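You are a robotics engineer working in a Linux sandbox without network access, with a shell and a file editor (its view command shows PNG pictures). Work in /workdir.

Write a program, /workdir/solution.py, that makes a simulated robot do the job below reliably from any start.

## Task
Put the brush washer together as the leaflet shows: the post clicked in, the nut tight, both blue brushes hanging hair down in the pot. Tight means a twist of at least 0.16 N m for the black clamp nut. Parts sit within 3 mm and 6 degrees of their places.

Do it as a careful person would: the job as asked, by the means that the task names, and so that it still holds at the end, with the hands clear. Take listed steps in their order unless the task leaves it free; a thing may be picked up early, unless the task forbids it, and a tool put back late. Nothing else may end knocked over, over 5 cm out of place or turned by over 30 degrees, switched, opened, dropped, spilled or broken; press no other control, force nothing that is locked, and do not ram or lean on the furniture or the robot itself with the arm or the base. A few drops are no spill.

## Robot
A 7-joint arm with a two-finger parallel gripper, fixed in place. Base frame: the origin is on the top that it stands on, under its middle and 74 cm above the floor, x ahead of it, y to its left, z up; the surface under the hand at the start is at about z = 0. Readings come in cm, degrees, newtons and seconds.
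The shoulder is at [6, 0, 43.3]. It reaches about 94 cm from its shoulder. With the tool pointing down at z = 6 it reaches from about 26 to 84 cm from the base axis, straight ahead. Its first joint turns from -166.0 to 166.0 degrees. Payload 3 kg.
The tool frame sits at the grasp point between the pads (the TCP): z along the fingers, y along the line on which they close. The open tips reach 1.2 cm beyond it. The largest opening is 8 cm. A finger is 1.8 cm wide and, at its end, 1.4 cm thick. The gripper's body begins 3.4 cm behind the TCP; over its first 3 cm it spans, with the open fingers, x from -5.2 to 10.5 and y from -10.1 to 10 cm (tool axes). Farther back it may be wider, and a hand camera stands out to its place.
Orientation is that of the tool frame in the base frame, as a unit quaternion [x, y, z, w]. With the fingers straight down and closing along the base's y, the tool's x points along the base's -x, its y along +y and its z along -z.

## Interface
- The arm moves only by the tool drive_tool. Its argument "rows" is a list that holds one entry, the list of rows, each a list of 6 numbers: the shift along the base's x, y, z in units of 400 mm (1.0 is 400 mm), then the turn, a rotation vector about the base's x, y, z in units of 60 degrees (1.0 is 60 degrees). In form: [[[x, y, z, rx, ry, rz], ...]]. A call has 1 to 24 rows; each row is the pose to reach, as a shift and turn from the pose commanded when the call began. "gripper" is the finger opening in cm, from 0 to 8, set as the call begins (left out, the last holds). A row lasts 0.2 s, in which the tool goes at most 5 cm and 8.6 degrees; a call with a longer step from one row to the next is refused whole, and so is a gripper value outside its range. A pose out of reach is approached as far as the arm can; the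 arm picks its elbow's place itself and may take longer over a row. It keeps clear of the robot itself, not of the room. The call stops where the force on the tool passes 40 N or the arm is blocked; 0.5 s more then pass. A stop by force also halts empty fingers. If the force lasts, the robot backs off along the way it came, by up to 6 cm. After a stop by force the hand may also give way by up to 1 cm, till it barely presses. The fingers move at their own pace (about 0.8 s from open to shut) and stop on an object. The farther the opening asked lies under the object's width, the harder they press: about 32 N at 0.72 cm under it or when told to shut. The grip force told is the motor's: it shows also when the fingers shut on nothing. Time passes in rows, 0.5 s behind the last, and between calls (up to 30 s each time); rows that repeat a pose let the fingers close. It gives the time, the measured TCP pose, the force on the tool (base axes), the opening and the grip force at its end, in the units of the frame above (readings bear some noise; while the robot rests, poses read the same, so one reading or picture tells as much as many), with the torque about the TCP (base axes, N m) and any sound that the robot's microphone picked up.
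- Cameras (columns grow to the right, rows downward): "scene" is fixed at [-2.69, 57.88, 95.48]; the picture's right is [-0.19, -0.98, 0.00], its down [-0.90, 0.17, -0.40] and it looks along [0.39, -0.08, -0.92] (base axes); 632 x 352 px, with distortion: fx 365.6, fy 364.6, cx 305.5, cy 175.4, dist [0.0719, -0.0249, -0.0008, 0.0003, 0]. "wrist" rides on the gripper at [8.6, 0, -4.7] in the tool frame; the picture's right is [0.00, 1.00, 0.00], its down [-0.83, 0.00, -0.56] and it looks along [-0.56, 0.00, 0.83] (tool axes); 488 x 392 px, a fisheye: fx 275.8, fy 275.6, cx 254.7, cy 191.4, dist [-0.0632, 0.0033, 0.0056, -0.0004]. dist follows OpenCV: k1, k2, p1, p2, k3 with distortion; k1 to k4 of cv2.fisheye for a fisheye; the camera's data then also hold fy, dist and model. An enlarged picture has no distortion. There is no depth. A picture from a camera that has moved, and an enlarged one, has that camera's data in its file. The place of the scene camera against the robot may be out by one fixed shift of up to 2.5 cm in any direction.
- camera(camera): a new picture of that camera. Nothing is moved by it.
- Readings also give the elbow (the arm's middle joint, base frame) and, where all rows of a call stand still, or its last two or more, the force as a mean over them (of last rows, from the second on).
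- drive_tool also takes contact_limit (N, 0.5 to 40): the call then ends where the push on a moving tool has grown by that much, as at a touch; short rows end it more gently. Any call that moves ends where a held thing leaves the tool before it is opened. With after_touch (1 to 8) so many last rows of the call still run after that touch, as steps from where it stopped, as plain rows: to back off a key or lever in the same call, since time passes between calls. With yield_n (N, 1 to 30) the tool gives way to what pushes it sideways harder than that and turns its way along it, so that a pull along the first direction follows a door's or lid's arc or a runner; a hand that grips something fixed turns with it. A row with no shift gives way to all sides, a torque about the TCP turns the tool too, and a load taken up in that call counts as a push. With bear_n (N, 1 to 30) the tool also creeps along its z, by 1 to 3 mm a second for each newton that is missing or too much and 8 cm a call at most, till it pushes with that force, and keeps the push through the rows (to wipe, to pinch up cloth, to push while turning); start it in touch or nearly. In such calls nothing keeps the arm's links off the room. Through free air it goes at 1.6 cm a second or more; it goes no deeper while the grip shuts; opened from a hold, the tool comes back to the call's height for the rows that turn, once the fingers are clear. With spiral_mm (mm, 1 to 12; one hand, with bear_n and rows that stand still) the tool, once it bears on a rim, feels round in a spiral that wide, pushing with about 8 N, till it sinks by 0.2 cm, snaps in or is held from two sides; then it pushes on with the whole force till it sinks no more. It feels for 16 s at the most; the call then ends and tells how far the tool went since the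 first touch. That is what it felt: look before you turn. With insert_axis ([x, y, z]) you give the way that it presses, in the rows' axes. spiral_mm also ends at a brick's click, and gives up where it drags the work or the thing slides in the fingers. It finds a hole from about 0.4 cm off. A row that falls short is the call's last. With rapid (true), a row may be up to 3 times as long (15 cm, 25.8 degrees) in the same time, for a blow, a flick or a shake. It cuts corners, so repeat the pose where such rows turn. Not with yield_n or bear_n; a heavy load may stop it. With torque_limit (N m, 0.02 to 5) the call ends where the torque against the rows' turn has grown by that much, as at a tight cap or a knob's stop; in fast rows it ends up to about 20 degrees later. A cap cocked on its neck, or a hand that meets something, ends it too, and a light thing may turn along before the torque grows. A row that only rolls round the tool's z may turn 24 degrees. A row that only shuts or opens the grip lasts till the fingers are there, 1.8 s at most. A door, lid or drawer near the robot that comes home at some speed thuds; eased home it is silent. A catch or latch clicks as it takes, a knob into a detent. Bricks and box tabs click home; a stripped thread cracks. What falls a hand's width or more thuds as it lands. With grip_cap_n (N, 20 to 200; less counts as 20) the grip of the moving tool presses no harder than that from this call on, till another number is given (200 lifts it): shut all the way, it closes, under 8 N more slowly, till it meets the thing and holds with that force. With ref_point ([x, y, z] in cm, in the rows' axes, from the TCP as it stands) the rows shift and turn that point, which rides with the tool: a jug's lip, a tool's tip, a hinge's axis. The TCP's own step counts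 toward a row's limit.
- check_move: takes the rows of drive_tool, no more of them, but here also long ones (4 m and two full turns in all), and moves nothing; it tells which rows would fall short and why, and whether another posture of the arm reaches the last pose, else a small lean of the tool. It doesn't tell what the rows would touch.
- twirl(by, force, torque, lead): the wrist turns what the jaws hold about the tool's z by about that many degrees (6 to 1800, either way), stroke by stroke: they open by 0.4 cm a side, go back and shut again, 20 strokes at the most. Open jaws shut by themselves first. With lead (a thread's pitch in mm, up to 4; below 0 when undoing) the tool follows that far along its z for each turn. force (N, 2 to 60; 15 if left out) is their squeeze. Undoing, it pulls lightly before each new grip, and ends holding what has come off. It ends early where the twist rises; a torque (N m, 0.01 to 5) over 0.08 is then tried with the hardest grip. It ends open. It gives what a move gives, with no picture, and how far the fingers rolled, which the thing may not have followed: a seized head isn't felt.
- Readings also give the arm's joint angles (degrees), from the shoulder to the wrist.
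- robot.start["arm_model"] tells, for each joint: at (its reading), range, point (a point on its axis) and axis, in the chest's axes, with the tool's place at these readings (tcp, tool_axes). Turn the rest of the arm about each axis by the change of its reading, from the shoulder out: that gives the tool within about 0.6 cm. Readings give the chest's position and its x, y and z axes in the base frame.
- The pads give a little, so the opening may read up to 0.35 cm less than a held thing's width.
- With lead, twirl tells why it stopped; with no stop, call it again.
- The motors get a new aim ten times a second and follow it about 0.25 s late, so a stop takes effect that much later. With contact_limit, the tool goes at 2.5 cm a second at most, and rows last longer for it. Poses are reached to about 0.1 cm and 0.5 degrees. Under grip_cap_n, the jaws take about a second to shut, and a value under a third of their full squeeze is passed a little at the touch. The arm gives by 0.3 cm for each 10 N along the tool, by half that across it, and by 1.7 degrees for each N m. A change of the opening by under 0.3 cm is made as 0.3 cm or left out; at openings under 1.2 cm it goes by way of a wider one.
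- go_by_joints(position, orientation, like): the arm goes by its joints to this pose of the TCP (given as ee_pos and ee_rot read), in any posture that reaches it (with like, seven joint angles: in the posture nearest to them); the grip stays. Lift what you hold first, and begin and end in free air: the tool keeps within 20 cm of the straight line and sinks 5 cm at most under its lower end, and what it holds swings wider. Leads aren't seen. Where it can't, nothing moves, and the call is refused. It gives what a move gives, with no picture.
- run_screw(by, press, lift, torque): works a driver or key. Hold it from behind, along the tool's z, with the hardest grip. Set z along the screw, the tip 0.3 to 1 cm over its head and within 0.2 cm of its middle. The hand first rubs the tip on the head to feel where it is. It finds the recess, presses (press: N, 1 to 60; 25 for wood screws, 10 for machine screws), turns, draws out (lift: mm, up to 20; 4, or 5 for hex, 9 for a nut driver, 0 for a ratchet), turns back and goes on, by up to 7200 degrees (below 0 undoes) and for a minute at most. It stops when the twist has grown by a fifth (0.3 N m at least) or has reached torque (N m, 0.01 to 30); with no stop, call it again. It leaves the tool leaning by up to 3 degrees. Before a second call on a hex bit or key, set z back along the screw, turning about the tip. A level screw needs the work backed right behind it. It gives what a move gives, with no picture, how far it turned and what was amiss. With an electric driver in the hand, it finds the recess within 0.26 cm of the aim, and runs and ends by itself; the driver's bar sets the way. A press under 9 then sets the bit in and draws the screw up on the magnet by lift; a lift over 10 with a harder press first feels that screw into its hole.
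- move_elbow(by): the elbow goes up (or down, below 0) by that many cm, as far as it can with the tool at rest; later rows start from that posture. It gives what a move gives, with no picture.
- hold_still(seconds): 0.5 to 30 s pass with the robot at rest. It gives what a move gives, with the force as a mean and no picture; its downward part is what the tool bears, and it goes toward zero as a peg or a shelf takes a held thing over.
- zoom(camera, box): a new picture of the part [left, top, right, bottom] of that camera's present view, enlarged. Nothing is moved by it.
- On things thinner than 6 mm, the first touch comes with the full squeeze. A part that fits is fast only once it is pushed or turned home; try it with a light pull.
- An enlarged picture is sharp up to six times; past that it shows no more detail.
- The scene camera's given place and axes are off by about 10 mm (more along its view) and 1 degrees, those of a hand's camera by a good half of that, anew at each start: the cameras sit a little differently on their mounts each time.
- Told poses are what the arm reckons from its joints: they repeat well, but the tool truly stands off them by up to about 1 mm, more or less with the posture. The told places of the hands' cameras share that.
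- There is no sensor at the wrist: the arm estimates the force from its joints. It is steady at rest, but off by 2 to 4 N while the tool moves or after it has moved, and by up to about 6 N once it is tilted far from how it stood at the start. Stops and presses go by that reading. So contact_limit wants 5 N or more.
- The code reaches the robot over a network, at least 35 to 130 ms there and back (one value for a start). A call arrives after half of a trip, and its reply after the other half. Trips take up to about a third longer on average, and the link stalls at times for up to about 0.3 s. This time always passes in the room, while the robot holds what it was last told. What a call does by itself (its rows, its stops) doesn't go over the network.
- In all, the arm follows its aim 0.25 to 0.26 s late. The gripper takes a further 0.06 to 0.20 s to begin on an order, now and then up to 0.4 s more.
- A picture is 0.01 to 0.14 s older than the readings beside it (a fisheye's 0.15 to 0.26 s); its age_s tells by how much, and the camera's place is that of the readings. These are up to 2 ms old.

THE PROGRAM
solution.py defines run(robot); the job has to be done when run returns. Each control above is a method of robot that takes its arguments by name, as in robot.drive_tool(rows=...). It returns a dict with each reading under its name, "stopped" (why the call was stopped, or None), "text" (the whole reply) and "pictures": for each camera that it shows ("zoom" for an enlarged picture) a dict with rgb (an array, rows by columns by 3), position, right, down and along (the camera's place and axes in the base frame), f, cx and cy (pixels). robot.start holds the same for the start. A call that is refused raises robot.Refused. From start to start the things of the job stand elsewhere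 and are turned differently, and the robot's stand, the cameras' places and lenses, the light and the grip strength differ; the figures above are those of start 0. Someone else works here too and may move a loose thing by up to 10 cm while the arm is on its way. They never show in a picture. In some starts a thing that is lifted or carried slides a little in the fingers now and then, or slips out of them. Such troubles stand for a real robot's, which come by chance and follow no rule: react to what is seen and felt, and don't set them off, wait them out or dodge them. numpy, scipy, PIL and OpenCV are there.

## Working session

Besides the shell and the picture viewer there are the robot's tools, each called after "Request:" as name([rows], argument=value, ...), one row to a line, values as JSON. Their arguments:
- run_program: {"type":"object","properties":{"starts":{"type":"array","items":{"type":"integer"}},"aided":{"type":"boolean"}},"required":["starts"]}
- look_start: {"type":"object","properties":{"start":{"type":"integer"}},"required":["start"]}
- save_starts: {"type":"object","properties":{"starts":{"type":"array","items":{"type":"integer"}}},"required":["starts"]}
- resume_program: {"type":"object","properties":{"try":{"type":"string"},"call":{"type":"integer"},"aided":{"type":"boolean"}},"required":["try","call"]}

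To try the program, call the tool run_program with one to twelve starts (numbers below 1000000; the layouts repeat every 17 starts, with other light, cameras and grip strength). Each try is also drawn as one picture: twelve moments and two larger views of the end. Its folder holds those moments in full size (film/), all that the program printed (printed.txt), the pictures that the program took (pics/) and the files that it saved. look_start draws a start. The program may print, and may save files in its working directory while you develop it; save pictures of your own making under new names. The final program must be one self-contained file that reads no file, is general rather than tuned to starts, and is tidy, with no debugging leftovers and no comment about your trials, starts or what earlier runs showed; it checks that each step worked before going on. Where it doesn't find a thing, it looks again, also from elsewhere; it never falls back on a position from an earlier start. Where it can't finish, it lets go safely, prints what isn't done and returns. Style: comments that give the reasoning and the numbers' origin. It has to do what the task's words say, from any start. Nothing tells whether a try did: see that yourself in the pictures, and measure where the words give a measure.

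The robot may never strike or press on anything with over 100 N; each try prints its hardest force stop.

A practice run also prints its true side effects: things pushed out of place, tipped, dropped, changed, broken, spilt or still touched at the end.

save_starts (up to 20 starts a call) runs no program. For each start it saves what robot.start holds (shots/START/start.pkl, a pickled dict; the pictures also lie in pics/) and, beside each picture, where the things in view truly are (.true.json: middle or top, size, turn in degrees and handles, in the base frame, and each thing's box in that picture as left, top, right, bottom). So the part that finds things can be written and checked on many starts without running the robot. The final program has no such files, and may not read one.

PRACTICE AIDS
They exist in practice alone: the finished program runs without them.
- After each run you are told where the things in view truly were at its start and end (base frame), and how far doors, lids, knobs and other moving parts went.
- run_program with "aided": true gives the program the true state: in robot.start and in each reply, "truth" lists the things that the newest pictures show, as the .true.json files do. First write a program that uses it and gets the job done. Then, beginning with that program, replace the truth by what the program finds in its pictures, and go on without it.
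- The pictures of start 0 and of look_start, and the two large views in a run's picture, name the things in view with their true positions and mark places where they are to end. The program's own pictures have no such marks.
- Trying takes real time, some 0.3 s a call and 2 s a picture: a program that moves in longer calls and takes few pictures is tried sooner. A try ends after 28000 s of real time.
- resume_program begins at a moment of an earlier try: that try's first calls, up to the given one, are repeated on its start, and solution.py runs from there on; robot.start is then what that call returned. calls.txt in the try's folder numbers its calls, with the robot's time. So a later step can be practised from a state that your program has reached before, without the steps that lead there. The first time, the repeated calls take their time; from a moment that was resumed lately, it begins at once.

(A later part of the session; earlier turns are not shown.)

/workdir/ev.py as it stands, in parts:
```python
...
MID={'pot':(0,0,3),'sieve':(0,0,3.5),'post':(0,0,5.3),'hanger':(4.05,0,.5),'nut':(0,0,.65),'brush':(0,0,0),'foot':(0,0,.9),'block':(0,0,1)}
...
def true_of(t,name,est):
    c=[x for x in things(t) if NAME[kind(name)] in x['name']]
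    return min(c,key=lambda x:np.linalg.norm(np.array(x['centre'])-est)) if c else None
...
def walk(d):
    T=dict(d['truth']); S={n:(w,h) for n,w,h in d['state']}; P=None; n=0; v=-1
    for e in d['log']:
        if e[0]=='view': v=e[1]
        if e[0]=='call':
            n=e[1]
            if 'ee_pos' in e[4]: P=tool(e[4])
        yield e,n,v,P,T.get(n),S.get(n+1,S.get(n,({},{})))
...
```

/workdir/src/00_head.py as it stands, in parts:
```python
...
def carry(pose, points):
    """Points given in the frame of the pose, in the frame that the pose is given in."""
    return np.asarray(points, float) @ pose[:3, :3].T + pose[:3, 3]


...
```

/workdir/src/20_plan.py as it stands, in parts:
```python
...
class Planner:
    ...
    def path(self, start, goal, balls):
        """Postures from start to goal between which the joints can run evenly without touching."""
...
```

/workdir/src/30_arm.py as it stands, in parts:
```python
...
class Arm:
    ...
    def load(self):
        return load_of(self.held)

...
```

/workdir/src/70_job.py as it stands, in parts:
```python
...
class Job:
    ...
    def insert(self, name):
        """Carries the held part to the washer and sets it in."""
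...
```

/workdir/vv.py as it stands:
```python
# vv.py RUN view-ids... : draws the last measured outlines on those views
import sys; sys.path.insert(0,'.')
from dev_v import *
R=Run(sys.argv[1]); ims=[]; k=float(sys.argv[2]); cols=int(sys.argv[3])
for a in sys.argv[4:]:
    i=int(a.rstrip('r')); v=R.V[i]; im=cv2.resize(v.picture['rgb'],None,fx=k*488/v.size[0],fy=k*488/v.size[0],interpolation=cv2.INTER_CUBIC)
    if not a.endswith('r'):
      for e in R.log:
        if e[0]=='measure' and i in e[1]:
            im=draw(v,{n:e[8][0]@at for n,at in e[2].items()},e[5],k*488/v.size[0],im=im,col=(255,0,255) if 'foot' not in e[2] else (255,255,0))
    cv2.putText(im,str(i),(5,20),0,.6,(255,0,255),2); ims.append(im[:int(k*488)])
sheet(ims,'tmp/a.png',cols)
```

```bash
cd /workdir && cat src/45_find.py src/50_eye.py; cat dev_log.py dev_run_job.py dev_run_drop.py; cat ev.py score.py | head -120
```

```text
# ---------------------------------------------------------------- finding things

class Looks:
    """What a thing shows to an eye, in its own frame: edges, and spots of known colour."""

    def __init__(self, parts, eye, seen=None):
        """parts gives the poses of the thing's parts by name; seen tells which points nothing else hides."""
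        def shown(points):
            hidden = [solid.hides(carry(inverse(pose), points), carry(inverse(pose), eye))
                      for name, pose in parts.items() for solid in bodies(name)]
            return ~np.any(hidden + [np.zeros(len(points), bool) if seen is None else ~seen(points)], 0)

        points, ways, self.spots = [], [], []
        for name, pose in parts.items():
            for solid in SOLIDS[kind(name)]:
                edge, way = solid.edges(carry(inverse(pose), eye), 0.4)
                keep = shown(carry(pose, edge))
                points.append(carry(pose, edge[keep]))
                ways.append(way[keep] @ pose[:3, :3].T)
                if solid.colour and keep.any():
                    inward = edge[keep] + 0.4 * (edge[keep].mean(0) - edge[keep])
                    self.spots += [(solid.colour, spot) for spot in carry(pose, evenly(inward, 8))]
        self.points, self.ways = evenly(np.concatenate(points), 120), evenly(np.concatenate(ways), 120)


def pick_out(image, pixels):
    """The image's values at the pixels, and zero outside it."""
    flat = pixels.reshape(-1, 2).astype(np.float32)
    values = [cv2.remap(image, chunk[None], None, cv2.INTER_NEAREST)[0]
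              for chunk in np.array_split(flat, len(flat) // 30000 + 1)]
    return np.concatenate(values).reshape(*pixels.shape[:-1], *image.shape[2:])


class Scene:
    """Wide pictures, less what the hand and the screens hide in them.

    If an earlier scene is given, only what is new since then counts."""

    def __init__(self, views, screens, earlier=None):
        self.screens, self.earlier = screens, earlier
        self.views = [(view, view.open_to(screens)) for view in views if view.fisheye]

    @cached_property
    def bustle(self):
        """For each picture a map, 0 to 1, of how busy it is with edges."""
        return [cv2.GaussianBlur(mask * np.linalg.norm(view.edge_map(0.8), axis=2), (0, 0), 2.5)
                for view, mask in self.views]

    def shade(self, points, maps, unseen=0.0):
        """For each point the mean of the maps, over the pictures that show it."""
        seen, total = np.zeros((2, *points.shape[:-1]))
        for (view, mask), values in zip(self.views, maps):
            pixels = view.pixels(points)
            seen += pick_out(mask, pixels)
            total += pick_out(mask * values, pixels)
        return np.where(seen > 0, total / np.maximum(seen, 1), unseen)

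    def novelty(self, points):
        """How much busier it is at the points than it was: about 0.4 on a thing that has come to lie there."""
        return self.shade(points, self.bustle) - self.earlier.shade(points, self.earlier.bustle, 1.0)

    def likeness(self, looks, poses, grain, most=120):
        """For each pose, up to 1, how well the pictures show the thing there, give or take grain cm."""
        points, ways = (evenly(each, most).astype(np.float32) for each in (looks.points, looks.ways))
        spots = [looks.spots[i] for i in evenly(np.arange(len(looks.spots)), most // 2)]
        edge, edge_seen, paint, paint_seen = np.zeros((4, len(poses)))
        for view, mask in self.views:
            frames = (inverse(view.camera) @ poses).astype(np.float32)
            turns, origins = frames[:, :3, :3].swapaxes(1, 2), frames[:, None, :3, 3]
            pixels, normals = view.across(points @ turns + origins, ways @ turns)
            blur = 0.4 * grain * view.picture["f"] / np.median(np.linalg.norm(origins, axis=2))
            doubled, seen = pick_out(view.edge_map(max(blur, 0.8)), pixels), pick_out(mask, pixels)
            x, y = np.moveaxis(normals, -1, 0)
            edge += (seen * (doubled[..., 0] * (x * x - y * y) + doubled[..., 1] * 2 * x * y).clip(-0.3, 1)).mean(1)
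            edge_seen += seen.mean(1)
            for colour, spot in spots:
                pixel = view.project(spot @ turns + origins[:, 0])
                seen = pick_out(mask, pixel) / len(spots)
                paint += seen * pick_out(view.colours[colour], pixel)
                paint_seen += seen
        # What only a part of one picture bears out counts for less than what several agree on.
        scores = edge.clip(0) / (edge_seen + 0.3) * (paint / (paint_seen + 0.1) if spots else 1)
        if self.earlier:
            points = evenly(points, most // 3) @ poses[:, :3, :3].swapaxes(1, 2) + poses[:, None, :3, 3]
            scores *= np.clip(self.novelty(points).clip(0).mean(1) / 0.3, 0, 1)
        return scores

    def polish(self, looks, poses, grain, spread, axes=np.eye(3)):
        """The likeliest pose, and its likeness, in an ever finer random search round the given ones.

        spread tells how far to search along and about each of the axes."""
        random = np.random.default_rng(0)
        for scale in (1, 0.4, 0.16):
            poses = np.resize(poses[:100], (1500, 4, 4))
            moves = random.normal(size=(1500, 6)) * spread * scale
            moves[:100] = 0
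            poses[:, :3, 3] += moves[:, :3] @ axes.T
            poses[:, :3, :3] = Rotation.from_rotvec(moves[:, 3:] @ axes.T, degrees=True).as_matrix() @ poses[:, :3, :3]
            scores = self.likeness(looks, poses, grain * np.sqrt(scale))
            poses = poses[np.argsort(-scores)]
        return poses[0], scores.max()

    def search(self, parts, resting, world, middle, reach, grain=0.5):
        """The likeliest pose, and its likeness, of a thing on the table within reach of a middle.

        resting is its pose on a table at height 0, but for where it stands and how it is turned."""
        looks = Looks(parts, carry(inverse(resting), 60 * UP))
        spins = not set(parts) <= set(ROUND) or abs(resting[2, 2]) < 0.99
        # Only where the pictures show the colour of its first spot can that spot be.
        colour, anchor = looks.spots[0]
        anchor = carry(resting, anchor)
        steps = np.arange(-reach, reach + grain, grain)
        places = np.stack(np.meshgrid(middle[0] + steps, middle[1] + steps, anchor[2] + world.table), -1).reshape(-1, 3)
        places = places[self.shade(places, [view.colours[colour] for view, _ in self.views]) > 0.3]
        places = places[world.distance(places, {"table", "unknown"} | (set(world) - set(self.screens))) > 0.4]
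        if not len(places):
            return None, 0.0
        radius = np.linalg.norm((carry(resting, looks.points) - anchor)[:, :2], axis=1).mean()
        yaws = np.linspace(0, 360, int(2 * np.pi * radius / grain) if spins else 1, endpoint=False)
        turned = np.array([turn(z=yaw) @ shift(*-anchor) @ resting for yaw in yaws])
        if self.earlier:
            places = places[np.argsort(-self.novelty(places))[:60000 // len(yaws)]]
        places = evenly(places, 200000 // len(yaws))
        poses = np.repeat(turned, len(places), 0)
        poses[:, :3, 3] += np.tile(places, (len(yaws), 1))
        poses = poses[np.argsort(-self.likeness(looks, poses, grain, 16))[:2500]]
        poses = poses[np.argsort(-self.likeness(looks, poses, grain))]
        return self.polish(looks, poses, grain, np.array([0.6, 0.6, 0, 0, 0, 35 * spins / radius]) * grain)

    def tumble(self, parts, pose):
        """The likeliest pose near a level one, for a thing that may lean on something."""
        looks = Looks(parts, carry(inverse(pose), pose[:3, 3] + 60 * UP))
        for grain in (1.0, 0.5):
            pose, _ = self.polish(looks, [pose], grain, np.array([1, 1, 1, 13, 13, 13]) * grain)
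        return pose


def calibrate(views, foot, world):
    """The camera's true place on the hand, and the foot's pose, from pictures of the foot from many sides."""
    corners = np.c_[SOLIDS["foot"][0].corners, np.full(4, FOOT_TOP)]
    # The foot lies flat, on a table at height zero as far as the arm can tell; the camera is off by about 0.5 cm and 0.7 degrees.
    spread = np.array([2, 2, 0.04, 0.03, 0.03, 4, 0.5, 0.5, 0.5, 0.7, 0.7, 0.7])
    sightings = []
    for view in views:
        pose, score = Scene([view], {}).search({"foot": ITSELF}, ITSELF, world, foot[:2, 3], 12)
        if score > 0.25 and pose[:3, 0] @ foot[:3, 0] > 0.95:
            x, _ = fit([view], lambda x, v: ({"foot": pose @ nudge(x)}, v.camera), [1, 1, 1, 1, 1, 2], 0.6, {})
            sightings.append((view, view.pixels(carry(pose @ nudge(x), corners))))

    def misses(x):
        pose, slip = foot @ nudge(x * spread), nudge((x * spread)[6:])
        return np.concatenate([x] + [(view.project(carry(inverse(view.camera @ slip) @ pose, corners)) - pixels).ravel()
                                     for view, pixels in sightings])

    # The foot tells how the camera is turned.  The finger pads, so much nearer, tell where it sits.
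    of_pads = [copy.copy(view) for view in views]
    for view in of_pads:
        view.hand = []

    def place(x, view):
        pads = {f"pad {side}": view.tool @ np.diag([1, side, 1, 1]) @ shift(y=view.width / 2) for side in (1, -1)}
        return pads if view in of_pads else {"foot": foot @ nudge(x)}, view.camera @ slip @ nudge(x[6:])

    x = least_squares(misses, np.zeros(12), loss="soft_l1").x * spread
    foot, slip = foot @ nudge(x), nudge(x[6:])
    for reach in (0.4, 0.2):
        x, share = fit(views + of_pads, place, spread, reach, {})
        foot, slip = foot @ nudge(x), slip @ nudge(x[6:])
    return views[0].mount @ slip, foot, share

# ---------------------------------------------------------------- the hand camera

def camera_pose(picture):
    pose = shift(*picture["position"])
    pose[:3, :3] = Rotation.from_matrix(np.c_[picture["right"], picture["down"], picture["along"]]).as_matrix()
    return pose


class Eye:
    """Takes pictures with the hand camera and measures things in them."""

    def __init__(self, robot, arm):
        self.robot, self.arm = robot, arm
        self.told = inverse(arm.pose) @ camera_pose(robot.start["pictures"]["wrist"])
        self.mount = self.told.copy()    # shared by all views, so that calibrating it corrects them all

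    def look(self):
        # A picture is older than the readings, so the arm has to stand for a moment.
        self.arm.note(self.robot.hold_still(seconds=0.5))
        picture = self.robot.camera(camera="wrist")["pictures"]["wrist"]
        # The camera's axes are told with more digits than the tool's.
        tool = camera_pose(picture) @ inverse(self.told)
        tool[:3, 3] = self.arm.pose[:3, 3]
        return View(picture, tool, self.mount, self.arm.width)

    def closer(self, view, parts, pose, things):
        """The view and, if the parts are small in it, an enlargement of them."""
        poses = {name: pose @ at for name, at in parts.items()}
        pixels = np.concatenate([view.pixels(carry(at, view.outline(name, at, {**things, **poses})[0]))
                                 for name, at in poses.items()])
        if len(pixels) < 10:
            return [view]
        # Past six times an enlargement shows no more detail.
        half = max(np.ptp(pixels, axis=0).max() / 2 + 10, view.size[0] / 12)
        if half > 0.42 * view.size[1]:
            return [view]
        middle = np.clip((pixels.min(0) + pixels.max(0)) / 2, half, view.size - half)
        corners = np.r_[middle - half, middle + half].astype(int).tolist()
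        picture = self.robot.zoom(camera="wrist", box=corners)["pictures"]["zoom"]
        return [view, View(picture, view.tool, self.mount, self.arm.width)]

    def would_see(self, tool, parts, things):
        """How many cm of the parts' edges a picture from that tool pose would show."""
        view = View(self.robot.start["pictures"]["wrist"], tool, self.mount, self.arm.width)
        things = {**things, **parts, **self.arm.holding(tool)}
        return sum(len(view.outline(name, pose, things, 0.5)[0]) / 2 for name, pose in parts.items())

    def facing(self, point, yaw, lean, distance, off=15.0):
        """The tool pose from which the point is that far away, off degrees from the fingers' direction."""
        sight = distance * np.array([-np.sin(np.radians(off)), 0, np.cos(np.radians(off))])
        return shift(*point) @ fingers_down(yaw, lean) @ shift(*-(self.mount[:3, 3] + sight))


def nudges(x=(0,), y=(0,), z=(0,), about_y=(0,), about_z=(0,)):
    """All changes of pose that combine these shifts and turns."""
    return np.array([n for n in itertools.product(x, y, z, (0,), about_y, about_z) if any(n)], float)


def likelier(kept, rival):
    """Of two measurements the one that begins from the known pose, unless the other is clearly better."""
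    return rival if rival[1] > kept[1] + 0.08 else kept


def measure(views, parts, pose, spread, things, frame=None, reach=0.3, rivals=(), enough=0.8):
    """The pose that fits the pictures best, and the share of its edges that they show.

    The spread is along and about the axes of the frame; if none is given, x points level away from
    the last camera and z up.  An edge easily locks on to its neighbour, so a fit whose share is
    not enough is begun anew from each of the rival nudges."""
    if frame is None:
        x, y, _ = (pose - views[-1].camera)[:3, 3]
        frame = shift(*pose[:3, 3]) @ turn(z=np.degrees(np.arctan2(y, x)))

    def fitted(start):
        def moved(x):
            return frame @ nudge(start + x) @ inverse(frame) @ pose

        x, share = fit(views, lambda x, view: ({name: moved(x) @ at for name, at in parts.items()}, view.camera),
                       spread, reach, things)
        return moved(x), share

    kept = fitted(np.zeros(6))
    if kept[1] > enough or not len(rivals):
        return kept
    return likelier(kept, max(map(fitted, rivals), key=lambda rival: rival[1]))


NEARER_OR_FARTHER = nudges(x=(-0.6, -0.4, -0.2, 0.2, 0.4, 0.6))

# ---------------------------------------------------------------- development log
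import pickle, time, traceback, sys
DROP=[]; SEED=0
LOG = []; TRUTH = []; STATE = []
def ps(P): return np.r_[P[:3,3],np.degrees(rotation_vectors(P[:3,:3]))].round(2).tolist()
class Tap:
    def __init__(s, r): s.r=r; s.start=r.start; s.Refused=r.Refused; s.n=0; s.job=None
    def __getattr__(s, k):
        f=getattr(s.r,k)
        def g(**kw):
            if DROP and k=='go_by_joints' and s.job.arm.held and (name:=list(s.job.arm.held)[0]) in DROP:
              s.rnd=s.__dict__.get('rnd') or np.random.default_rng(int(s.start['ee_pos'][0]*100)%9973+SEED)
              if s.rnd.random()<.6:
                DROP.remove(name); to=np.array(kw['position'])-s.job.arm.aim[:3,3]; to*=min(s.rnd.uniform(.1,.7),14/np.linalg.norm(to)); sp=s.rnd.normal(0,5,3)
                s.r.drive_tool(rows=[[[*(to*q/40),*(sp*q/60)] for q in (1/3,2/3,1)]]); s.n+=1
                s.r.drive_tool(rows=[[[0.]*6]*4],gripper=min(s.job.arm.width+1.5,8)); s.n+=1; say('DROP',name)
                return s.drive_tool(rows=[[[0.]*6]],gripper=0)
            o=f(**kw); s.n+=1
            if 'truth' in o: TRUTH.append((s.n,o['truth']))
            LOG.append(('call',s.n,k,{a:b for a,b in kw.items() if a!='rows'},{a:b for a,b in o.items() if a not in('pictures','truth')}))
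            if s.job: STATE.append((s.n,dict(s.job.world),dict(s.job.arm.held)))
            return o
        return g
VIEWS=[]
_vi=View.__init__
def _v(self,picture,tool,mount,width):
    _vi(self,picture,tool,mount,width)
    if sys._getframe(1).f_code.co_name=="would_see": return
    self.id=len(VIEWS); VIEWS.append(({**picture,'rgb':cv2.imencode('.png',picture['rgb'])[1]},tool,width,None)); LOG.append(('view',self.id))
View.__init__=_v
_me=measure
def measure(views,parts,pose,spread,things,frame=None,reach=0.3,rivals=(),enough=0.8):
    o=_me(views,parts,pose,spread,things,frame,reach,rivals,enough); LOG.append(('measure',[v.id for v in views],dict(parts),pose,np.array(spread),dict(things),frame,reach,o)); return o
_se=Scene.search
def _s(self,parts,resting,world,middle,reach,grain=0.5):
    o=_se(self,parts,resting,world,middle,reach,grain); LOG.append(('search',[v.id for v,_ in self.views],dict(parts),resting,dict(self.screens),middle,reach,grain,None,o)); return o
Scene.search=_s
def say(*a): LOG.append(('say',' '.join(str(x) for x in a)))
def dump(eye,world): pickle.dump(dict(log=LOG,views=VIEWS,truth=TRUTH,state=STATE,mount=eye.mount,told=eye.told,world=dict(world),table=world.table),open('log.pkl','wb'))
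_run=run; _ji=Job.__init__
def _j(s,robot): _ji(s,robot); robot.job=s
Job.__init__=_j
def run(robot):
    robot=Tap(robot); t0=time.process_time()
    try: _run(robot)
    except Exception as e: say(traceback.format_exc()); print(repr(e))
    say('cpu',round(time.process_time()-t0)); dump(robot.job.eye,robot.job.world)
_run=run; _ji=Job.__init__
def _j(s,robot): _ji(s,robot); robot.job=s
Job.__init__=_j
def run(robot):
    robot=Tap(robot); t0=time.process_time()
    try: _run(robot)
    except Exception as e: say(traceback.format_exc()); print(repr(e))
    say('cpu',round(time.process_time()-t0)); dump(robot.job.eye,robot.job.world)
DROP=["pot","sieve","post","post"]; SEED=2; ORDER=ORDER[:3]
# ev.py RUN [keys]: says with the true error of the held part (tool frame) and of the foot
import sys; sys.path.insert(0,'.')
from dev_v import *
NAME={'pot':'rinsing pot','sieve':'sieve','post':'post','hanger':'hanger','nut':'nut','brush':'wash brush','foot':'washer foot','block':'block'}
MID={'pot':(0,0,3),'sieve':(0,0,3.5),'post':(0,0,5.3),'hanger':(4.05,0,.5),'nut':(0,0,.65),'brush':(0,0,0),'foot':(0,0,.9),'block':(0,0,1)}
def things(t): return (t['things'] if isinstance(t,dict) else t) or []
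def true_of(t,name,est):
    c=[x for x in things(t) if NAME[kind(name)] in x['name']]
    return min(c,key=lambda x:np.linalg.norm(np.array(x['centre'])-est)) if c else None
def tool(o):
    P=shift(*o['ee_pos']); P[:3,:3]=Rotation.from_quat(o['ee_rot']).as_matrix(); return P
def f(a): return '('+' '.join('%.2f'%x for x in a)+')'
def walk(d):
    T=dict(d['truth']); S={n:(w,h) for n,w,h in d['state']}; P=None; n=0; v=-1
    for e in d['log']:
        if e[0]=='view': v=e[1]
        if e[0]=='call':
            n=e[1]
            if 'ee_pos' in e[4]: P=tool(e[4])
        yield e,n,v,P,T.get(n),S.get(n+1,S.get(n,({},{})))
if __name__=='__main__':
  for r in sorted(glob.glob('/workdir/runs/'+sys.argv[1])):
    d=pickle.load(open(r+'/log.pkl','rb')); print('#',r.split('/')[-1],'table %.2f'%d['table']); keys=sys.argv[2:]; lo,hi=0,1e9
    if keys and keys[0][0].isdigit(): lo,hi=map(int,keys.pop(0).split('-'))
    for e,n,v,P,t,(w,h) in walk(d):
        if e[0]=='say' and lo<=n<=hi and (not keys or any(e[1].startswith(k) for k in keys)):
            o=''
            for name,hold in h.items():
                est=carry(P@hold,MID[kind(name)]); x=true_of(t,name,est)
                if x: o+=' H'+f(P[:3,:3].T@(est-x['centre']))+' t%d'%x['tilt']
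            if 'foot' in w and e[1][:4] in('foot','lowe'):
                x=true_of(t,'foot',0)
                if x: o+=' F'+f(np.r_[(w['foot'][:3,3]-x['centre'])[:2],(heading(w['foot'])-x['yaw']+90)%180-90])
            print(n,f'v{v}',re.sub(r'(?<=\d),','',e[1][:150]) if (re:=__import__('re')) else '',o)
# score.py 'RUNglob': true end state from the logs of aided runs
import sys; sys.path.insert(0,'.')
from ev import *
for r in sorted(glob.glob('runs/'+sys.argv[1])):
    try: d=pickle.load(open(r+'/log.pkl','rb'))
    except Exception as e: print(r,'no log'); continue
    last={}
    for n,t in d['truth']:
        b=[x for x in things(t) if 'wash brush' in x['name']]
        for x in things(t):
            if 'wash brush' not in x['name']: last[x['name']]=x
        if len(b)==2: last['b']=b
    g=lambda k:[x for n,x in last.items() if NAME[k] in n][0]
    S=[e[1] for e in d['log'] if e[0]=='say']; clock=[e[4]['clock'] for e in d['log'] if e[0]=='call' and 'clock' in e[4]][-1]
    o=''; bad=False
    if last:
      ft=g('foot'); yaw=ft['yaw']+180*(np.cos(np.radians(ft['yaw']-heading(d['world']['foot'])))<0); F=shift(*ft['centre'][:2],0)@turn(z=yaw)
      for k in('pot','sieve','post','hanger','nut'):
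        x=g(k); e=np.linalg.norm(carry(inverse(F@SEAT[k]),x['centre'])-MID[k]); o+=f" {k[:3]} {e:.2f}"+('/%d'%x['tilt'] if x['tilt'] else ''); bad|=e>.3 or x['tilt']>5
      o+=' y%d'%((g('hanger')['yaw']-yaw+90)%180-90)
      for x in last.get('b',[]):
        e=min(np.linalg.norm(carry(inverse(F@SEAT['hanger']),x['centre'])-(a,b,1)) for a,b in HOLES); o+=f' b {e:.2f}'+('/%d'%x['tilt'] if x['tilt'] else ''); bad|=e>.55 or x['tilt']>5
    print(r[5:].replace('start',''),'BAD' if bad else 'ok ',o,'%ds'%clock,S[-1],'|',' ; '.join(s[8:60] for s in S if s.startswith('setback')),'|',' '.join(s.split()[1] for s in S if s.startswith('slip')))
```

```bash
cd /workdir && cat tmp/t47.py; python tmp/t47.py 2>&1 | tail -40; ls runs | tail -30
```

```text
import sys; sys.path.insert(0,'.')
from ev import *
from collections import defaultdict
D=defaultdict(list)
for g in sys.argv[1:]:
 for r in sorted(glob.glob('runs/'+g)):
    try: d=pickle.load(open(r+'/log.pkl','rb'))
    except: continue
    for e,n,v,P,t,(w,h) in walk(d):
        if e[0]=='say' and e[1].startswith('hold') and h:
            (name,hold),=h.items(); q=e[1].split('[')[0].split(); shown,share=float(q[-3]),float(q[-2])
            est=carry(P@hold,MID[kind(name)]); x=true_of(t,name,est)
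            if x: D[kind(name)].append((share,shown,np.linalg.norm(est-x['centre']),r[5:].replace('start',''),n))
for k,L in D.items():
    good=sorted(l for l in L if l[2]<.6); bad=sorted(l for l in L if l[2]>=.6)
    print(k,len(good),'good low:',[f'{a}/{b} {r}:{n}' for a,b,c,r,n in good[:6]],'\n   bad',len(bad),[f'{a}/{b} {c:.1f}' for a,b,c,r,n in bad[::-1][:8]])
019_start110
019_start111
020_start101
020_start104
020_start110
020_start111
021_start101
021_start104
021_start110
021_start111
022_start0
022_start1
022_start2
022_start3
022_start4
022_start5
023_start0
023_start2
023_start3
023_start4
023_start6
023_start7
024_start10
024_start11
024_start13
024_start14
024_start15
024_start16
024_start8
024_start9
```

```bash
cd /workdir && python ev.py '024*start8' == setback hold bias examine try DROP slip near sight | head -90
```

```text
# 024_start8 table -0.02
0 v-1 == table 0 
37 v8 == pot 0 
42 v10 sight pot 0.59 [0.0 0.12 0.04 0.06 0.01 0.09] 
47 v12 near pot 0.63 0.59 [0.01 0.05 0.01 -0.07 -0.05 0.0] 
52 v14 bias 0.55 [0.04 -0.02 0.03 -0.34 0.17 -0.12]  H(-0.11 -0.04 -0.05) t0
56 v16 hold pot 0.55 0.45 0.44 [-0.01 0.0 0.02 0.03 0.1 0.2]  H(-0.03 0.01 -0.02) t1
57 v16 DROP pot  H(-0.04 0.00 -0.06) t6
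60 v16 setback the pot slipped out of the fingers 
60 v16 == pot 1 
101 v30 try pot 0.18 [0.01 -0.01 -0.0 0.01 -0.0 0.0] 
101 v30 try pot 0.57 [-3.56 -1.52 0.79 -0.36 -0.12 -7.71] 
101 v30 try pot 0.57 [-3.56 -1.52 0.79 -0.36 -0.12 -7.71] 
101 v30 try pot 0.57 [-3.56 -1.52 0.79 -0.36 -0.12 -7.71] 
101 v30 try pot 0.57 [-3.56 -1.52 0.79 -0.36 -0.12 -7.71] 
101 v30 examine pot 0.57 [-3.56 -1.52 0.79 -0.36 -0.12 -7.71] 
106 v32 sight pot 0.57 [0.01 0.02 0.05 0.09 -0.07 0.18] 
111 v34 near pot 0.55 0.55 [0.01 0.01 0.02 0.09 -0.01 0.11] 
116 v36 bias 0.52 [0.01 -0.0 -0.02 0.21 0.06 -0.02]  H(0.01 0.04 -0.08) t0
120 v38 hold pot 0.52 0.46 0.45 [-0.01 0.01 0.01 0.29 -0.02 0.14]  H(0.04 0.01 -0.04) t1
124 v40 hold pot 0.52 0.51 0.45 [-0.0 0.01 0.01 0.22 -0.0 0.09]  H(0.07 0.02 -0.11) t0
129 v43 hold pot 0.52 0.47 0.45 [-0.0 0.01 0.01 0.22 0.01 0.05]  H(0.00 0.06 -0.11) t1
147 v50 try pot 0.64 [-0.01 -0.01 -0.02 0.0 -0.11 -0.05] 
147 v50 examine pot 0.64 [-0.01 -0.01 -0.02 0.0 -0.11 -0.05] 
147 v50 == sieve 0 
154 v52 sight sieve 0.8 [0.36 0.16 0.03 0.1 0.02 -0.01] 
159 v54 near sieve 0.71 0.69 [-0.01 0.0 0.0 0.02 -0.01 -0.02] 
164 v56 bias 0.74 [-0.03 -0.0 -0.0 0.15 0.08 -0.0]  H(0.00 -0.07 -0.01) t0
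168 v58 hold sieve 0.74 0.69 1.38 [0.01 -0.0 -0.0 -0.06 -0.35 0.0]  H(0.05 -0.01 0.04) t0
168 v58 DROP sieve  H(0.05 -0.01 0.04) t0
171 v58 setback the sieve slipped out of the fingers 
171 v58 == sieve 1 
205 v69 try sieve 0.48 [0.31 0.15 -0.02 -0.1 0.05 -0.02] 
205 v69 try sieve 0.58 [0.28 0.15 -0.14 0.53 0.42 -0.42] 
205 v69 try sieve 0.58 [0.28 0.15 -0.14 0.53 0.42 -0.42] 
205 v69 try sieve 0.58 [0.28 0.15 -0.14 0.53 0.42 -0.42] 
205 v69 try sieve 0.58 [0.28 0.15 -0.14 0.53 0.42 -0.42] 
205 v69 examine sieve 0.58 [0.28 0.15 -0.14 0.53 0.42 -0.42] 
211 v71 sight sieve 0.65 [0.01 -0.08 0.12 -0.0 -0.13 -0.46] 
216 v73 near sieve 0.64 0.61 [0.0 -0.04 0.06 -0.01 -0.08 -0.33] 
221 v75 bias 0.6 [-0.04 -0.0 -0.0 0.05 0.12 -0.06]  H(0.06 -0.07 -0.03) t0
225 v77 hold sieve 0.6 0.63 1.38 [-0.0 0.01 -0.01 -0.03 0.06 0.02]  H(0.13 -0.10 -0.06) t0
232 v79 hold sieve 0.6 0.75 1.38 [-0.01 -0.0 0.02 -0.11 0.37 0.06]  H(0.10 -0.01 -0.01) t0
237 v82 hold sieve 0.6 0.77 1.38 [-0.01 -0.0 0.02 -0.11 0.4 0.06]  H(0.15 0.01 0.01) t0
256 v89 try sieve 0.68 [0.03 0.0 0.01 0.08 -0.06 -0.0] 
256 v89 examine sieve 0.68 [0.03 0.0 0.01 0.08 -0.06 -0.0] 
256 v89 == post 0 
262 v91 sight post 0.77 [-0.16 0.06 0.03 0.01 -0.01 -0.83] 
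267 v93 near post 0.79 0.82 [0.01 0.01 0.05 0.01 0.03 -0.11] 
272 v95 bias 0.55 [-0.01 -0.01 -0.04 0.23 -0.62 -0.07]  H(-0.08 -0.03 -0.05) t0
276 v97 hold post 0.55 0.53 1.59 [0.0 0.01 -0.01 0.14 -0.19 -0.03]  H(-0.06 -0.02 -0.03) t0
276 v97 DROP post  H(-0.06 -0.02 -0.03) t0
279 v97 setback the post slipped out of the fingers 
279 v97 == post 1 
313 v108 try post 0.05 [-0.09 -0.13 0.03 -0.0 0.0 -0.55] 
313 v108 try post 0.15 [0.06 0.5 0.07 -57.73 7.65 2.0] 
313 v108 try post 0.15 [0.06 0.5 0.07 -57.73 7.65 2.0] 
313 v108 try post 0.25 [-8.39 6.47 -1.19 81.21 -46.0 -46.0] 
313 v108 try post 0.54 [-10.38 25.71 -0.17 82.07 -103.96 -72.43] 
313 v108 examine post 0.43 [-17.34 28.63 -3.94 60.27 31.74 67.02] 
327 v114 try post 0.25 [-0.04 0.02 0.03 -0.03 -0.08 0.01] 
327 v114 try post 0.25 [-0.04 0.02 0.03 -0.03 -0.08 0.01] 
327 v114 try post 0.37 [1.23 -0.03 -1.36 -0.03 4.34 0.01] 
327 v114 try post 0.37 [1.23 -0.03 -1.36 -0.03 4.34 0.01] 
327 v114 try post 0.37 [1.23 -0.03 -1.36 -0.03 4.34 0.01] 
327 v114 examine post 0.4 [1.24 -0.05 -1.39 -0.07 4.41 0.03] 
341 v120 try post 0.18 [-0.01 0.01 -0.02 -0.02 0.22 0.0] 
341 v120 try post 0.29 [1.25 -3.25 0.37 -6.89 0.86 4.22] 
341 v120 try post 0.42 [1.71 -1.79 1.63 -0.05 4.84 0.01] 
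341 v120 try post 0.42 [1.71 -1.79 1.63 -0.05 4.84 0.01] 
341 v120 try post 0.42 [1.71 -1.79 1.63 -0.05 4.84 0.01] 
341 v120 examine post 0.42 [1.72 -1.81 1.63 -0.1 4.78 0.03] 
355 v126 try post 0.17 [0.0 -0.01 -0.01 0.01 0.07 0.0] 
355 v126 try post 0.17 [0.0 -0.01 -0.01 0.01 0.07 0.0] 
355 v126 try post 0.51 [3.79 -6.98 8.85 -0.01 5.59 -0.0] 
355 v126 try post 0.51 [3.79 -6.98 8.85 -0.01 5.59 -0.0] 
355 v126 try post 0.51 [3.79 -6.98 8.85 -0.01 5.59 -0.0] 
355 v126 examine post 0.5 [3.8 -6.96 8.84 -0.02 5.45 0.01] 
360 v128 sight post 0.42 [-0.09 0.0 1.09 -0.0 -4.26 -0.0] 
362 v128 setback the hand met something on its way to the post 
362 v128 == post 2 
397 v139 try post 0.04 [-0.11 0.02 0.0 0.0 0.0 -0.46] 
397 v139 try post 0.04 [-0.11 0.02 0.0 0.0 0.0 -0.46] 
397 v139 try post 0.22 [-8.88 7.35 5.83 13.56 -120.48 -120.49] 
397 v139 try post 0.22 [-8.88 7.35 5.83 13.56 -120.48 -120.49] 
397 v139 try post 0.58 [-9.91 25.73 -1.24 74.46 -119.41 -78.74] 
397 v139 examine post 0.44 [-15.38 30.16 -5.1 60.88 19.83 56.35] 
411 v145 try post 0.16 [-0.07 -0.0 -0.05 -0.0 0.46 -0.0] 
411 v145 try post 0.61 [1.52 0.04 2.16 -7.1 -2.12 6.36] 
411 v145 try post 0.61 [1.52 0.04 2.16 -7.1 -2.12 6.36] 
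```

```bash
cd /workdir && python tmp/t47.py '01[6-9]*' '02*' 2>&1 | cut -c1-600; python ev.py '024*start8' 411-900 == setback hold bias examine DROP slip near sight | head -70
```

```text
Traceback (most recent call last):
  File "/workdir/tmp/t47.py", line 11, in <module>
    (name,hold),=h.items(); q=e[1].split('[')[0].split(); shown,share=float(q[-3]),float(q[-2])
                                                                      ~~~~~^^^^^^^
ValueError: could not convert string to float: 'pot'
# 024_start8 table -0.02
411 v145 examine post 0.61 [1.51 0.04 2.16 -7.07 -2.07 6.36] 
416 v147 sight post 0.69 [0.01 -0.0 -0.02 0.01 0.09 0.01] 
421 v149 near post 0.61 0.53 [0.01 0.02 -0.01 -0.03 0.05 -0.0] 
427 v151 bias 0.66 [0.01 -0.03 -0.06 -0.09 -0.29 0.07]  H(-0.02 -0.05 -0.10) t84
431 v153 hold post 0.66 0.58 1.56 [-0.01 0.0 0.02 -0.0 -0.13 0.02]  H(0.02 -0.00 -0.06) t84
432 v153 DROP post  H(-0.00 0.03 -0.03) t74
435 v153 setback the post slipped out of the fingers 
435 v153 == post 3 
469 v164 examine post 0.57 [6.03 -5.43 -1.17 51.2 91.85 91.97] 
476 v166 sight post 0.57 [0.02 -0.0 -0.08 -0.02 0.42 -0.0] 
481 v168 near post 0.54 0.51 [0.01 0.09 0.05 -0.02 -0.07 -0.0] 
486 v170 bias 0.43 [0.04 -0.0 -0.03 -0.03 -0.04 0.07]  H(0.10 -0.02 0.08) t88
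490 v172 hold post 0.43 0.35 1.59 [0.0 0.01 0.05 -0.02 -0.34 0.07]  H(0.07 0.00 0.08) t87
497 v174 hold post 0.43 0.26 1.59 [0.04 0.0 -0.0 0.01 -0.05 0.01]  H(0.06 -0.00 0.14) t3
497 v174 setback the part has turned in the fingers  H(0.06 -0.00 0.14) t3
497 v174 == post 4  H(0.06 -0.00 0.14) t3
531 v183 examine post 0.35 [-8.52 24.14 0.36 51.91 -46.34 -30.31] 
545 v189 examine post 0.39 [-18.2 -5.24 4.58 0.01 91.07 -0.01] 
558 v195 examine post 0.5 [-34.81 1.99 -6.07 -10.58 -101.09 38.8] 
558 v195 setback the post can't be gripped where it is 
558 v195 == post 5 
591 v206 examine post 0.51 [18.64 8.09 5.83 39.84 140.93 72.54] 
604 v212 examine post 0.3 [-1.2 -0.04 2.69 0.02 -102.99 0.02] 
609 v214 sight post 0.31 [-8.52 -4.73 -6.27 5.4 -130.25 91.05] 
609 v214 setback the post is not where it was 
609 v214 == post 6 
638 v224 examine post 0.34 [2.64 1.04 -0.1 7.15 45.75 4.92] 
652 v230 examine post 0.33 [-12.64 -9.91 5.82 70.24 -67.76 -67.76] 
665 v236 examine post 0.37 [-7.33 -5.23 2.9 -0.0 -77.56 0.0] 
665 v236 setback the post was not found 
665 v236 == post 7 
696 v247 examine post 0.35 [6.65 4.34 6.05 5.69 -124.6 -124.6] 
710 v253 examine post 0.52 [-9.04 14.07 10.11 -18.52 161.29 70.24] 
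723 v259 examine post 0.3 [-1.26 -0.0 2.31 0.0 -99.14 0.0] 
729 v261 sight post 0.21 [0.04 0.06 0.05 0.08 -0.43 0.4] 
729 v261 setback the post is not where it was 
729 v261 == post 8 
761 v272 examine post 0.3 [2.65 -0.18 -0.5 1.45 44.36 7.74] 
775 v278 examine post 0.35 [-20.61 -10.14 5.82 67.85 71.45 71.46] 
788 v284 examine post 0.3 [1.61 -5.46 1.13 23.63 97.17 17.46] 
788 v284 setback the post was not found 
788 v284 == post 9 
819 v295 examine post 0.35 [7.94 0.27 7.23 -29.03 -128.31 16.39] 
833 v301 examine post 0.36 [-5.37 19.12 5.82 90.0 0.4 0.4] 
846 v307 examine post 0.37 [-17.73 -5.22 4.69 -0.0 98.83 0.0] 
846 v307 setback the post was not found 
```

```bash
cd /workdir && python tmp/t47.py '019*' '02*' 2>&1 | cut -c1-600; python vv.py 024_start8 1 4 169 170 173 174
```

```text
pot 120 good low: ['0.37/0.46 023_7:55', '0.37/0.46 023_7:60', '0.38/0.46 023_7:65', '0.38/0.56 024_15:114', '0.39/0.58 024_11:57', '0.42/0.46 020_101:62'] 
   bad 0 []
sieve 111 good low: ['0.56/0.69 023_2:349', '0.57/0.69 023_2:340', '0.57/0.69 023_2:344', '0.63/0.6 024_8:225', '0.68/0.68 023_7:173', '0.68/0.71 021_110:213'] 
   bad 0 []
post 107 good low: ['0.26/0.43 024_8:497', '0.35/0.43 024_8:490', '0.42/0.44 022_5:575', '0.42/0.49 023_7:655', '0.5/0.5 023_7:361', '0.51/0.44 022_5:582'] 
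   bad 94 ['0.49/0.67 1.9', '0.41/0.67 3.1', '0.4/0.67 2.9', '0.38/0.73 1.3', '0.37/0.67 3.0', '0.37/0.67 2.9', '0.36/0.67 2.9', '0.36/0.67 2.9']
hanger 28 good low: ['0.75/0.85 019_110:215', '0.75/0.85 019_110:220', '0.76/0.85 019_110:209', '0.77/0.83 019_104:217', '0.78/0.83 019_104:202', '0.78/0.83 019_104:213'] 
   bad 0 []
nut 22 good low: ['0.63/0.67 019_111:268', '0.66/0.67 019_111:263', '0.66/0.72 021_111:522', '0.67/0.66 021_111:458', '0.67/0.67 019_111:257', '0.68/0.67 021_104:549'] 
   bad 0 []
brush 49 good low: ['0.7/0.81 021_104:666', '0.72/0.82 019_104:399', '0.74/0.77 021_111:643', '0.77/0.77 019_110:417', '0.77/0.8 019_111:382', '0.78/0.79 021_110:638'] 
   bad 1 ['0.65/0.45 1.0']
```

View /workdir/tmp/a.png

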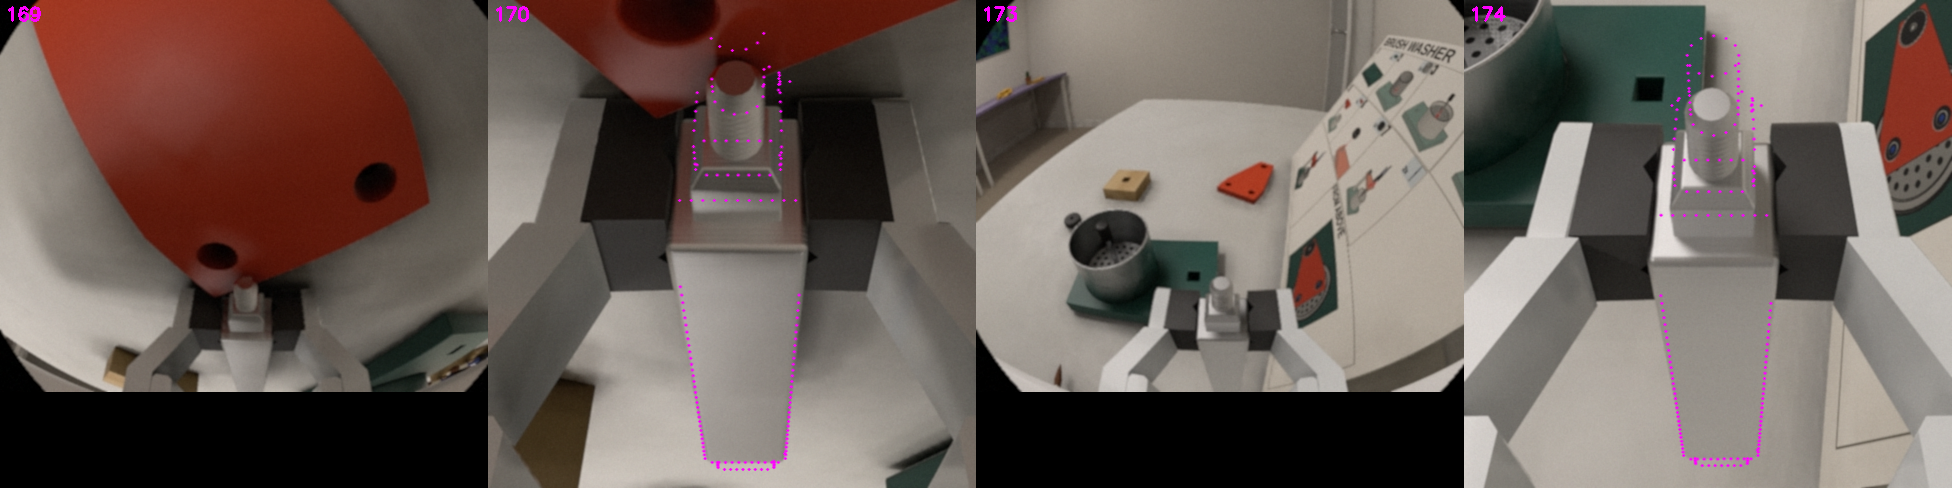

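```bash
cd /workdir && cat vv.py; cat > tmp/t50.py <<'E'
import sys; sys.path.insert(0,'.')
from ev import *
d=pickle.load(open('runs/024_start8/log.pkl','rb'))
for e,n,v,P,t,(w,h) in walk(d):
    if 476<=n<=497 and e[0]=='say':
        p=P@h['post'] if h else w.get('post')
        x=true_of(t,'post',0)
        print(n,e[1][:60]); 
        if p is not None: print('   est mid',carry(p,MID['post']).round(2),'axis',p[:3,2].round(3),'x',p[:3,0].round(2))
        print('   true',{k:x[k] for k in x if k not in('name','box')} if x else None)
E
python tmp/t50.py
```

```text
# vv.py RUN view-ids... : draws the last measured outlines on those views
import sys; sys.path.insert(0,'.')
from dev_v import *
R=Run(sys.argv[1]); ims=[]; k=float(sys.argv[2]); cols=int(sys.argv[3])
for a in sys.argv[4:]:
    i=int(a.rstrip('r')); v=R.V[i]; im=cv2.resize(v.picture['rgb'],None,fx=k*488/v.size[0],fy=k*488/v.size[0],interpolation=cv2.INTER_CUBIC)
    if not a.endswith('r'):
      for e in R.log:
        if e[0]=='measure' and i in e[1]:
            im=draw(v,{n:e[8][0]@at for n,at in e[2].items()},e[5],k*488/v.size[0],im=im,col=(255,0,255) if 'foot' not in e[2] else (255,255,0))
    cv2.putText(im,str(i),(5,20),0,.6,(255,0,255),2); ims.append(im[:int(k*488)])
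sheet(ims,'tmp/a.png',cols)
476 sight post 0.57 [0.02, -0.0, -0.08, -0.02, 0.42, -0.0]
   est mid [28.17 65.7   0.82] axis [0.766 0.643 0.001] x [-0.64  0.77  0.  ]
   true {'centre': [28.2, 65.7, 1.0], 'size': [1.6, 1.6, 13.4], 'yaw': 130.0, 'tilt': 88, 'foot_top_z': [-0.1, 2.1]}
481 near post 0.54 0.51 [0.01, 0.09, 0.05, -0.02, -0.07, -0.0]
   est mid [28.2  65.74  0.91] axis [0.767 0.642 0.002] x [-0.64  0.77  0.  ]
   true {'centre': [28.2, 65.7, 1.0], 'size': [1.6, 1.6, 13.4], 'yaw': 130.0, 'tilt': 88, 'foot_top_z': [-0.1, 2.1]}
483 width post 1.59 [1.01 0.49 0.22]
   est mid [28.17 65.78  0.93] axis [ 0.767  0.641 -0.005] x [-0.64  0.77  0.  ]
   true {'centre': [28.1, 65.7, 1.0], 'size': [1.6, 1.6, 13.4], 'yaw': 130.0, 'tilt': 88, 'foot_top_z': [-0.1, 2.1]}
486 bias 0.43 [0.04, -0.0, -0.03, -0.03, -0.04, 0.07]
   est mid [28.17 65.78  0.92] axis [ 0.767  0.641 -0.003] x [-0.64  0.77  0.  ]
   true {'centre': [28.1, 65.7, 1.0], 'size': [1.6, 1.6, 13.4], 'yaw': 130.0, 'tilt': 88, 'foot_top_z': [-0.1, 2.1]}
486 miss post 14.36 -0.84
   est mid [28.17 65.78  0.92] axis [ 0.767  0.641 -0.003] x [-0.64  0.77  0.  ]
   true {'centre': [28.1, 65.7, 1.0], 'size': [1.6, 1.6, 13.4], 'yaw': 130.0, 'tilt': 88, 'foot_top_z': [-0.1, 2.1]}
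490 hold post 0.43 0.35 1.59 [0.0, 0.01, 0.05, -0.02, -0.34, 0.0
   est mid [28.16 65.75  5.32] axis [ 0.767  0.641 -0.003] x [-0.64  0.77  0.  ]
   true {'centre': [28.1, 65.7, 5.4], 'size': [1.6, 1.6, 13.4], 'yaw': 130.0, 'tilt': 87, 'foot_top_z': [4.3, 6.5]}
490 vantage -4.7 [  6. -11.   0.] 48.0
   est mid [28.16 65.75  5.32] axis [ 0.767  0.641 -0.003] x [-0.64  0.77  0.  ]
   true {'centre': [28.1, 65.7, 5.4], 'size': [1.6, 1.6, 13.4], 'yaw': 130.0, 'tilt': 87, 'foot_top_z': [4.3, 6.5]}
497 hold post 0.43 0.26 1.59 [0.04, 0.0, -0.0, 0.01, -0.05, 0.01
   est mid [41.06 41.33 11.46] axis [ 0. -0.  1.] x [-0.97 -0.25  0.  ]
   true {'centre': [41.1, 41.2, 11.4], 'size': [1.6, 1.6, 13.4], 'yaw': -166.0, 'tilt': 3, 'foot_top_z': [4.6, 18.1]}
497 setback the part has turned in the fingers
   est mid [41.06 41.33 11.46] axis [ 0. -0.  1.] x [-0.97 -0.25  0.  ]
   true {'centre': [41.1, 41.2, 11.4], 'size': [1.6, 1.6, 13.4], 'yaw': -166.0, 'tilt': 3, 'foot_top_z': [4.6, 18.1]}
497 == post 4
   est mid [41.06 41.33 11.46] axis [ 0. -0.  1.] x [-0.97 -0.25  0.  ]
   true {'centre': [41.1, 41.2, 11.4], 'size': [1.6, 1.6, 13.4], 'yaw': -166.0, 'tilt': 3, 'foot_top_z': [4.6, 18.1]}
```

```bash
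cd /workdir && cat sub.py tmp/t31.py; python ev.py '024*start10' == setback examine DROP | tail -22; python ev.py '024*start13' == setback examine DROP | head -30
```

```text
def sub(f,a,b):
    s=open('/workdir/src/'+f).read(); assert s.count(a)==1,(f,a,s.count(a)); open('/workdir/src/'+f,'w').write(s.replace(a,b))
import sys,time; sys.path.insert(0,'.')
from dev_v import *
def say(*a): print(*a)
import dev_v; dev_v.say=say
class Rob:
    Refused=Exception
    def __init__(s,k): s.start=pickle.load(open(f'shots/{k}/start.pkl','rb'))
def job_at(run,n,k=16):
    R=Run(run); J=Job(Rob(k)); w,h=[(w,h) for m,w,h in R.state if m==n][0]
    J.world.update(w); J.world.table=R.table; J.eye.mount[:]=R.mount
    o=[e[4] for e in R.log if e[0]=='call' and e[1]<=n and 'ee_pos' in e[4]][-1]; J.arm.note(o)
    w0=[w for m,w,h in R.state if 'unknown' not in w and 'sieve' in w][0]
    J.survey.ground=[np.r_[p[:2,3],R.table] for k_,p in w0.items() if k_ not in('robot','leaflet','wall','rest')]
    for p in ORDER:
        if p in w and J.survey.on_washer(w[p]): J.mounted[p]=inverse(w['foot'])@w[p]
    return J,R
if __name__=='__main__':
    J,R=job_at(sys.argv[1],int(sys.argv[2])); name=sys.argv[3]; J.mounted.pop(name,None)
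    print({k:ps(v)[:3].round(1).tolist() for k,v in J.world.items()}); P=J.world[name]; print(P.round(2)); how=HANDLING[kind(name)]
    T=J.grips(name,how.spots[int(sys.argv[4])]); pl=J.planner
    for t in T:
        mv=np.array([backed(t,STANDOFF),t,raised(t,how.entry+HOVER)])
        c,po=pl.rate([mv],J.arm.joints,how.opening,(name,'block','rest'))
        pose=J.world.pop(name); c2=J.ways_in(name,inverse(t)@pose,J.world['foot']@J.seats(name),po[0])[0]; J.world[name]=pose
        print(t[:3,2].round(2),t[:3,0].round(2),'hand',pl.room(mv,HAND_BALLS).round(1),'fing',pl.room(mv,finger_balls(how.opening),(name,'block','rest','table')).round(1),c.round(1),round(c2,1))
505 v186 examine post 0.46 [1.63 -2.91 -1.44 -27.61 38.66 -4.72] 
518 v192 examine post 0.45 [1.76 -22.44 5.83 31.37 -109.12 -109.11] 
531 v198 examine post 0.44 [-2.39 -5.2 -2.56 0.01 0.53 0.01] 
531 v198 setback the post can't be gripped where it is 
531 v198 == post 6 
559 v208 examine post 0.36 [0.23 1.95 -1.1 6.84 49.79 12.71] 
572 v214 examine post 0.46 [-22.08 -1.18 5.83 52.48 90.63 90.62] 
585 v220 examine post 0.26 [-0.12 0.02 -0.01 -0.01 0.82 -0.0] 
585 v220 setback the post can't be gripped where it is 
585 v220 == post 7 
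613 v230 examine post 0.46 [23.15 -11.54 5.82 16.92 -118.57 -118.56] 
626 v236 examine post 0.38 [-20.77 1.55 -29.08 -24.5 176.33 -14.6] 
639 v242 examine post 0.41 [-2.01 0.33 10.95 -9.99 -167.02 62.84] 
649 v245 setback the post is not between the fingers 
649 v245 == post 8 
679 v255 examine post 0.46 [-11.55 -33.58 0.6 10.94 -121.91 -121.91] 
692 v261 examine post 0.37 [0.05 -0.03 9.48 0.02 -178.73 0.04] 
704 v267 examine post 0.39 [-2.56 -3.61 -1.08 14.46 0.7 14.71] 
711 v269 setback the post is not where it was 
711 v269 == post 9 
744 v280 examine post 0.58 [22.95 -12.26 1.52 93.41 74.12 46.74] 
750 v282 setback the post has moved 
# 024_start13 table -0.03
0 v-1 == table 0 
32 v7 == pot 0 
52 v15 DROP pot  H(-0.00 -0.04 -0.03) t6
55 v15 setback the pot slipped out of the fingers 
55 v15 == pot 1 
94 v28 examine pot 0.68 [-9.96 -0.76 0.8 -0.09 -0.03 -94.1] 
142 v48 examine pot 0.65 [0.04 0.01 -0.06 -0.08 -0.16 0.03] 
142 v48 == sieve 0 
142 v48 setback the sieve was not found 
142 v48 == sieve 1 
180 v61 examine sieve 0.27 [0.01 0.01 -0.06 -0.01 0.0 0.0] 
195 v67 examine sieve 0.67 [-0.24 0.24 -0.21 -0.22 0.72 5.57] 
245 v87 examine sieve 0.72 [-0.02 -0.02 -0.04 0.07 -0.04 -0.01] 
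245 v87 == post 0 
264 v95 DROP post  H(0.03 -0.08 -0.02) t0
267 v95 setback the post slipped out of the fingers 
267 v95 == post 1 
293 v104 examine post 0.7 [-5.64 -2.96 -1.21 89.93 -3.54 -3.56] 
313 v112 DROP post  H(-0.01 0.00 0.06) t93
316 v112 setback the post slipped out of the fingers 
316 v112 == post 2 
345 v122 examine post 0.77 [12.41 -7.37 -1.28 26.22 -112.7 -112.71] 
405 v143 examine post 0.75 [-0.01 0.01 0.0 -0.0 -0.04 0.81] 
```

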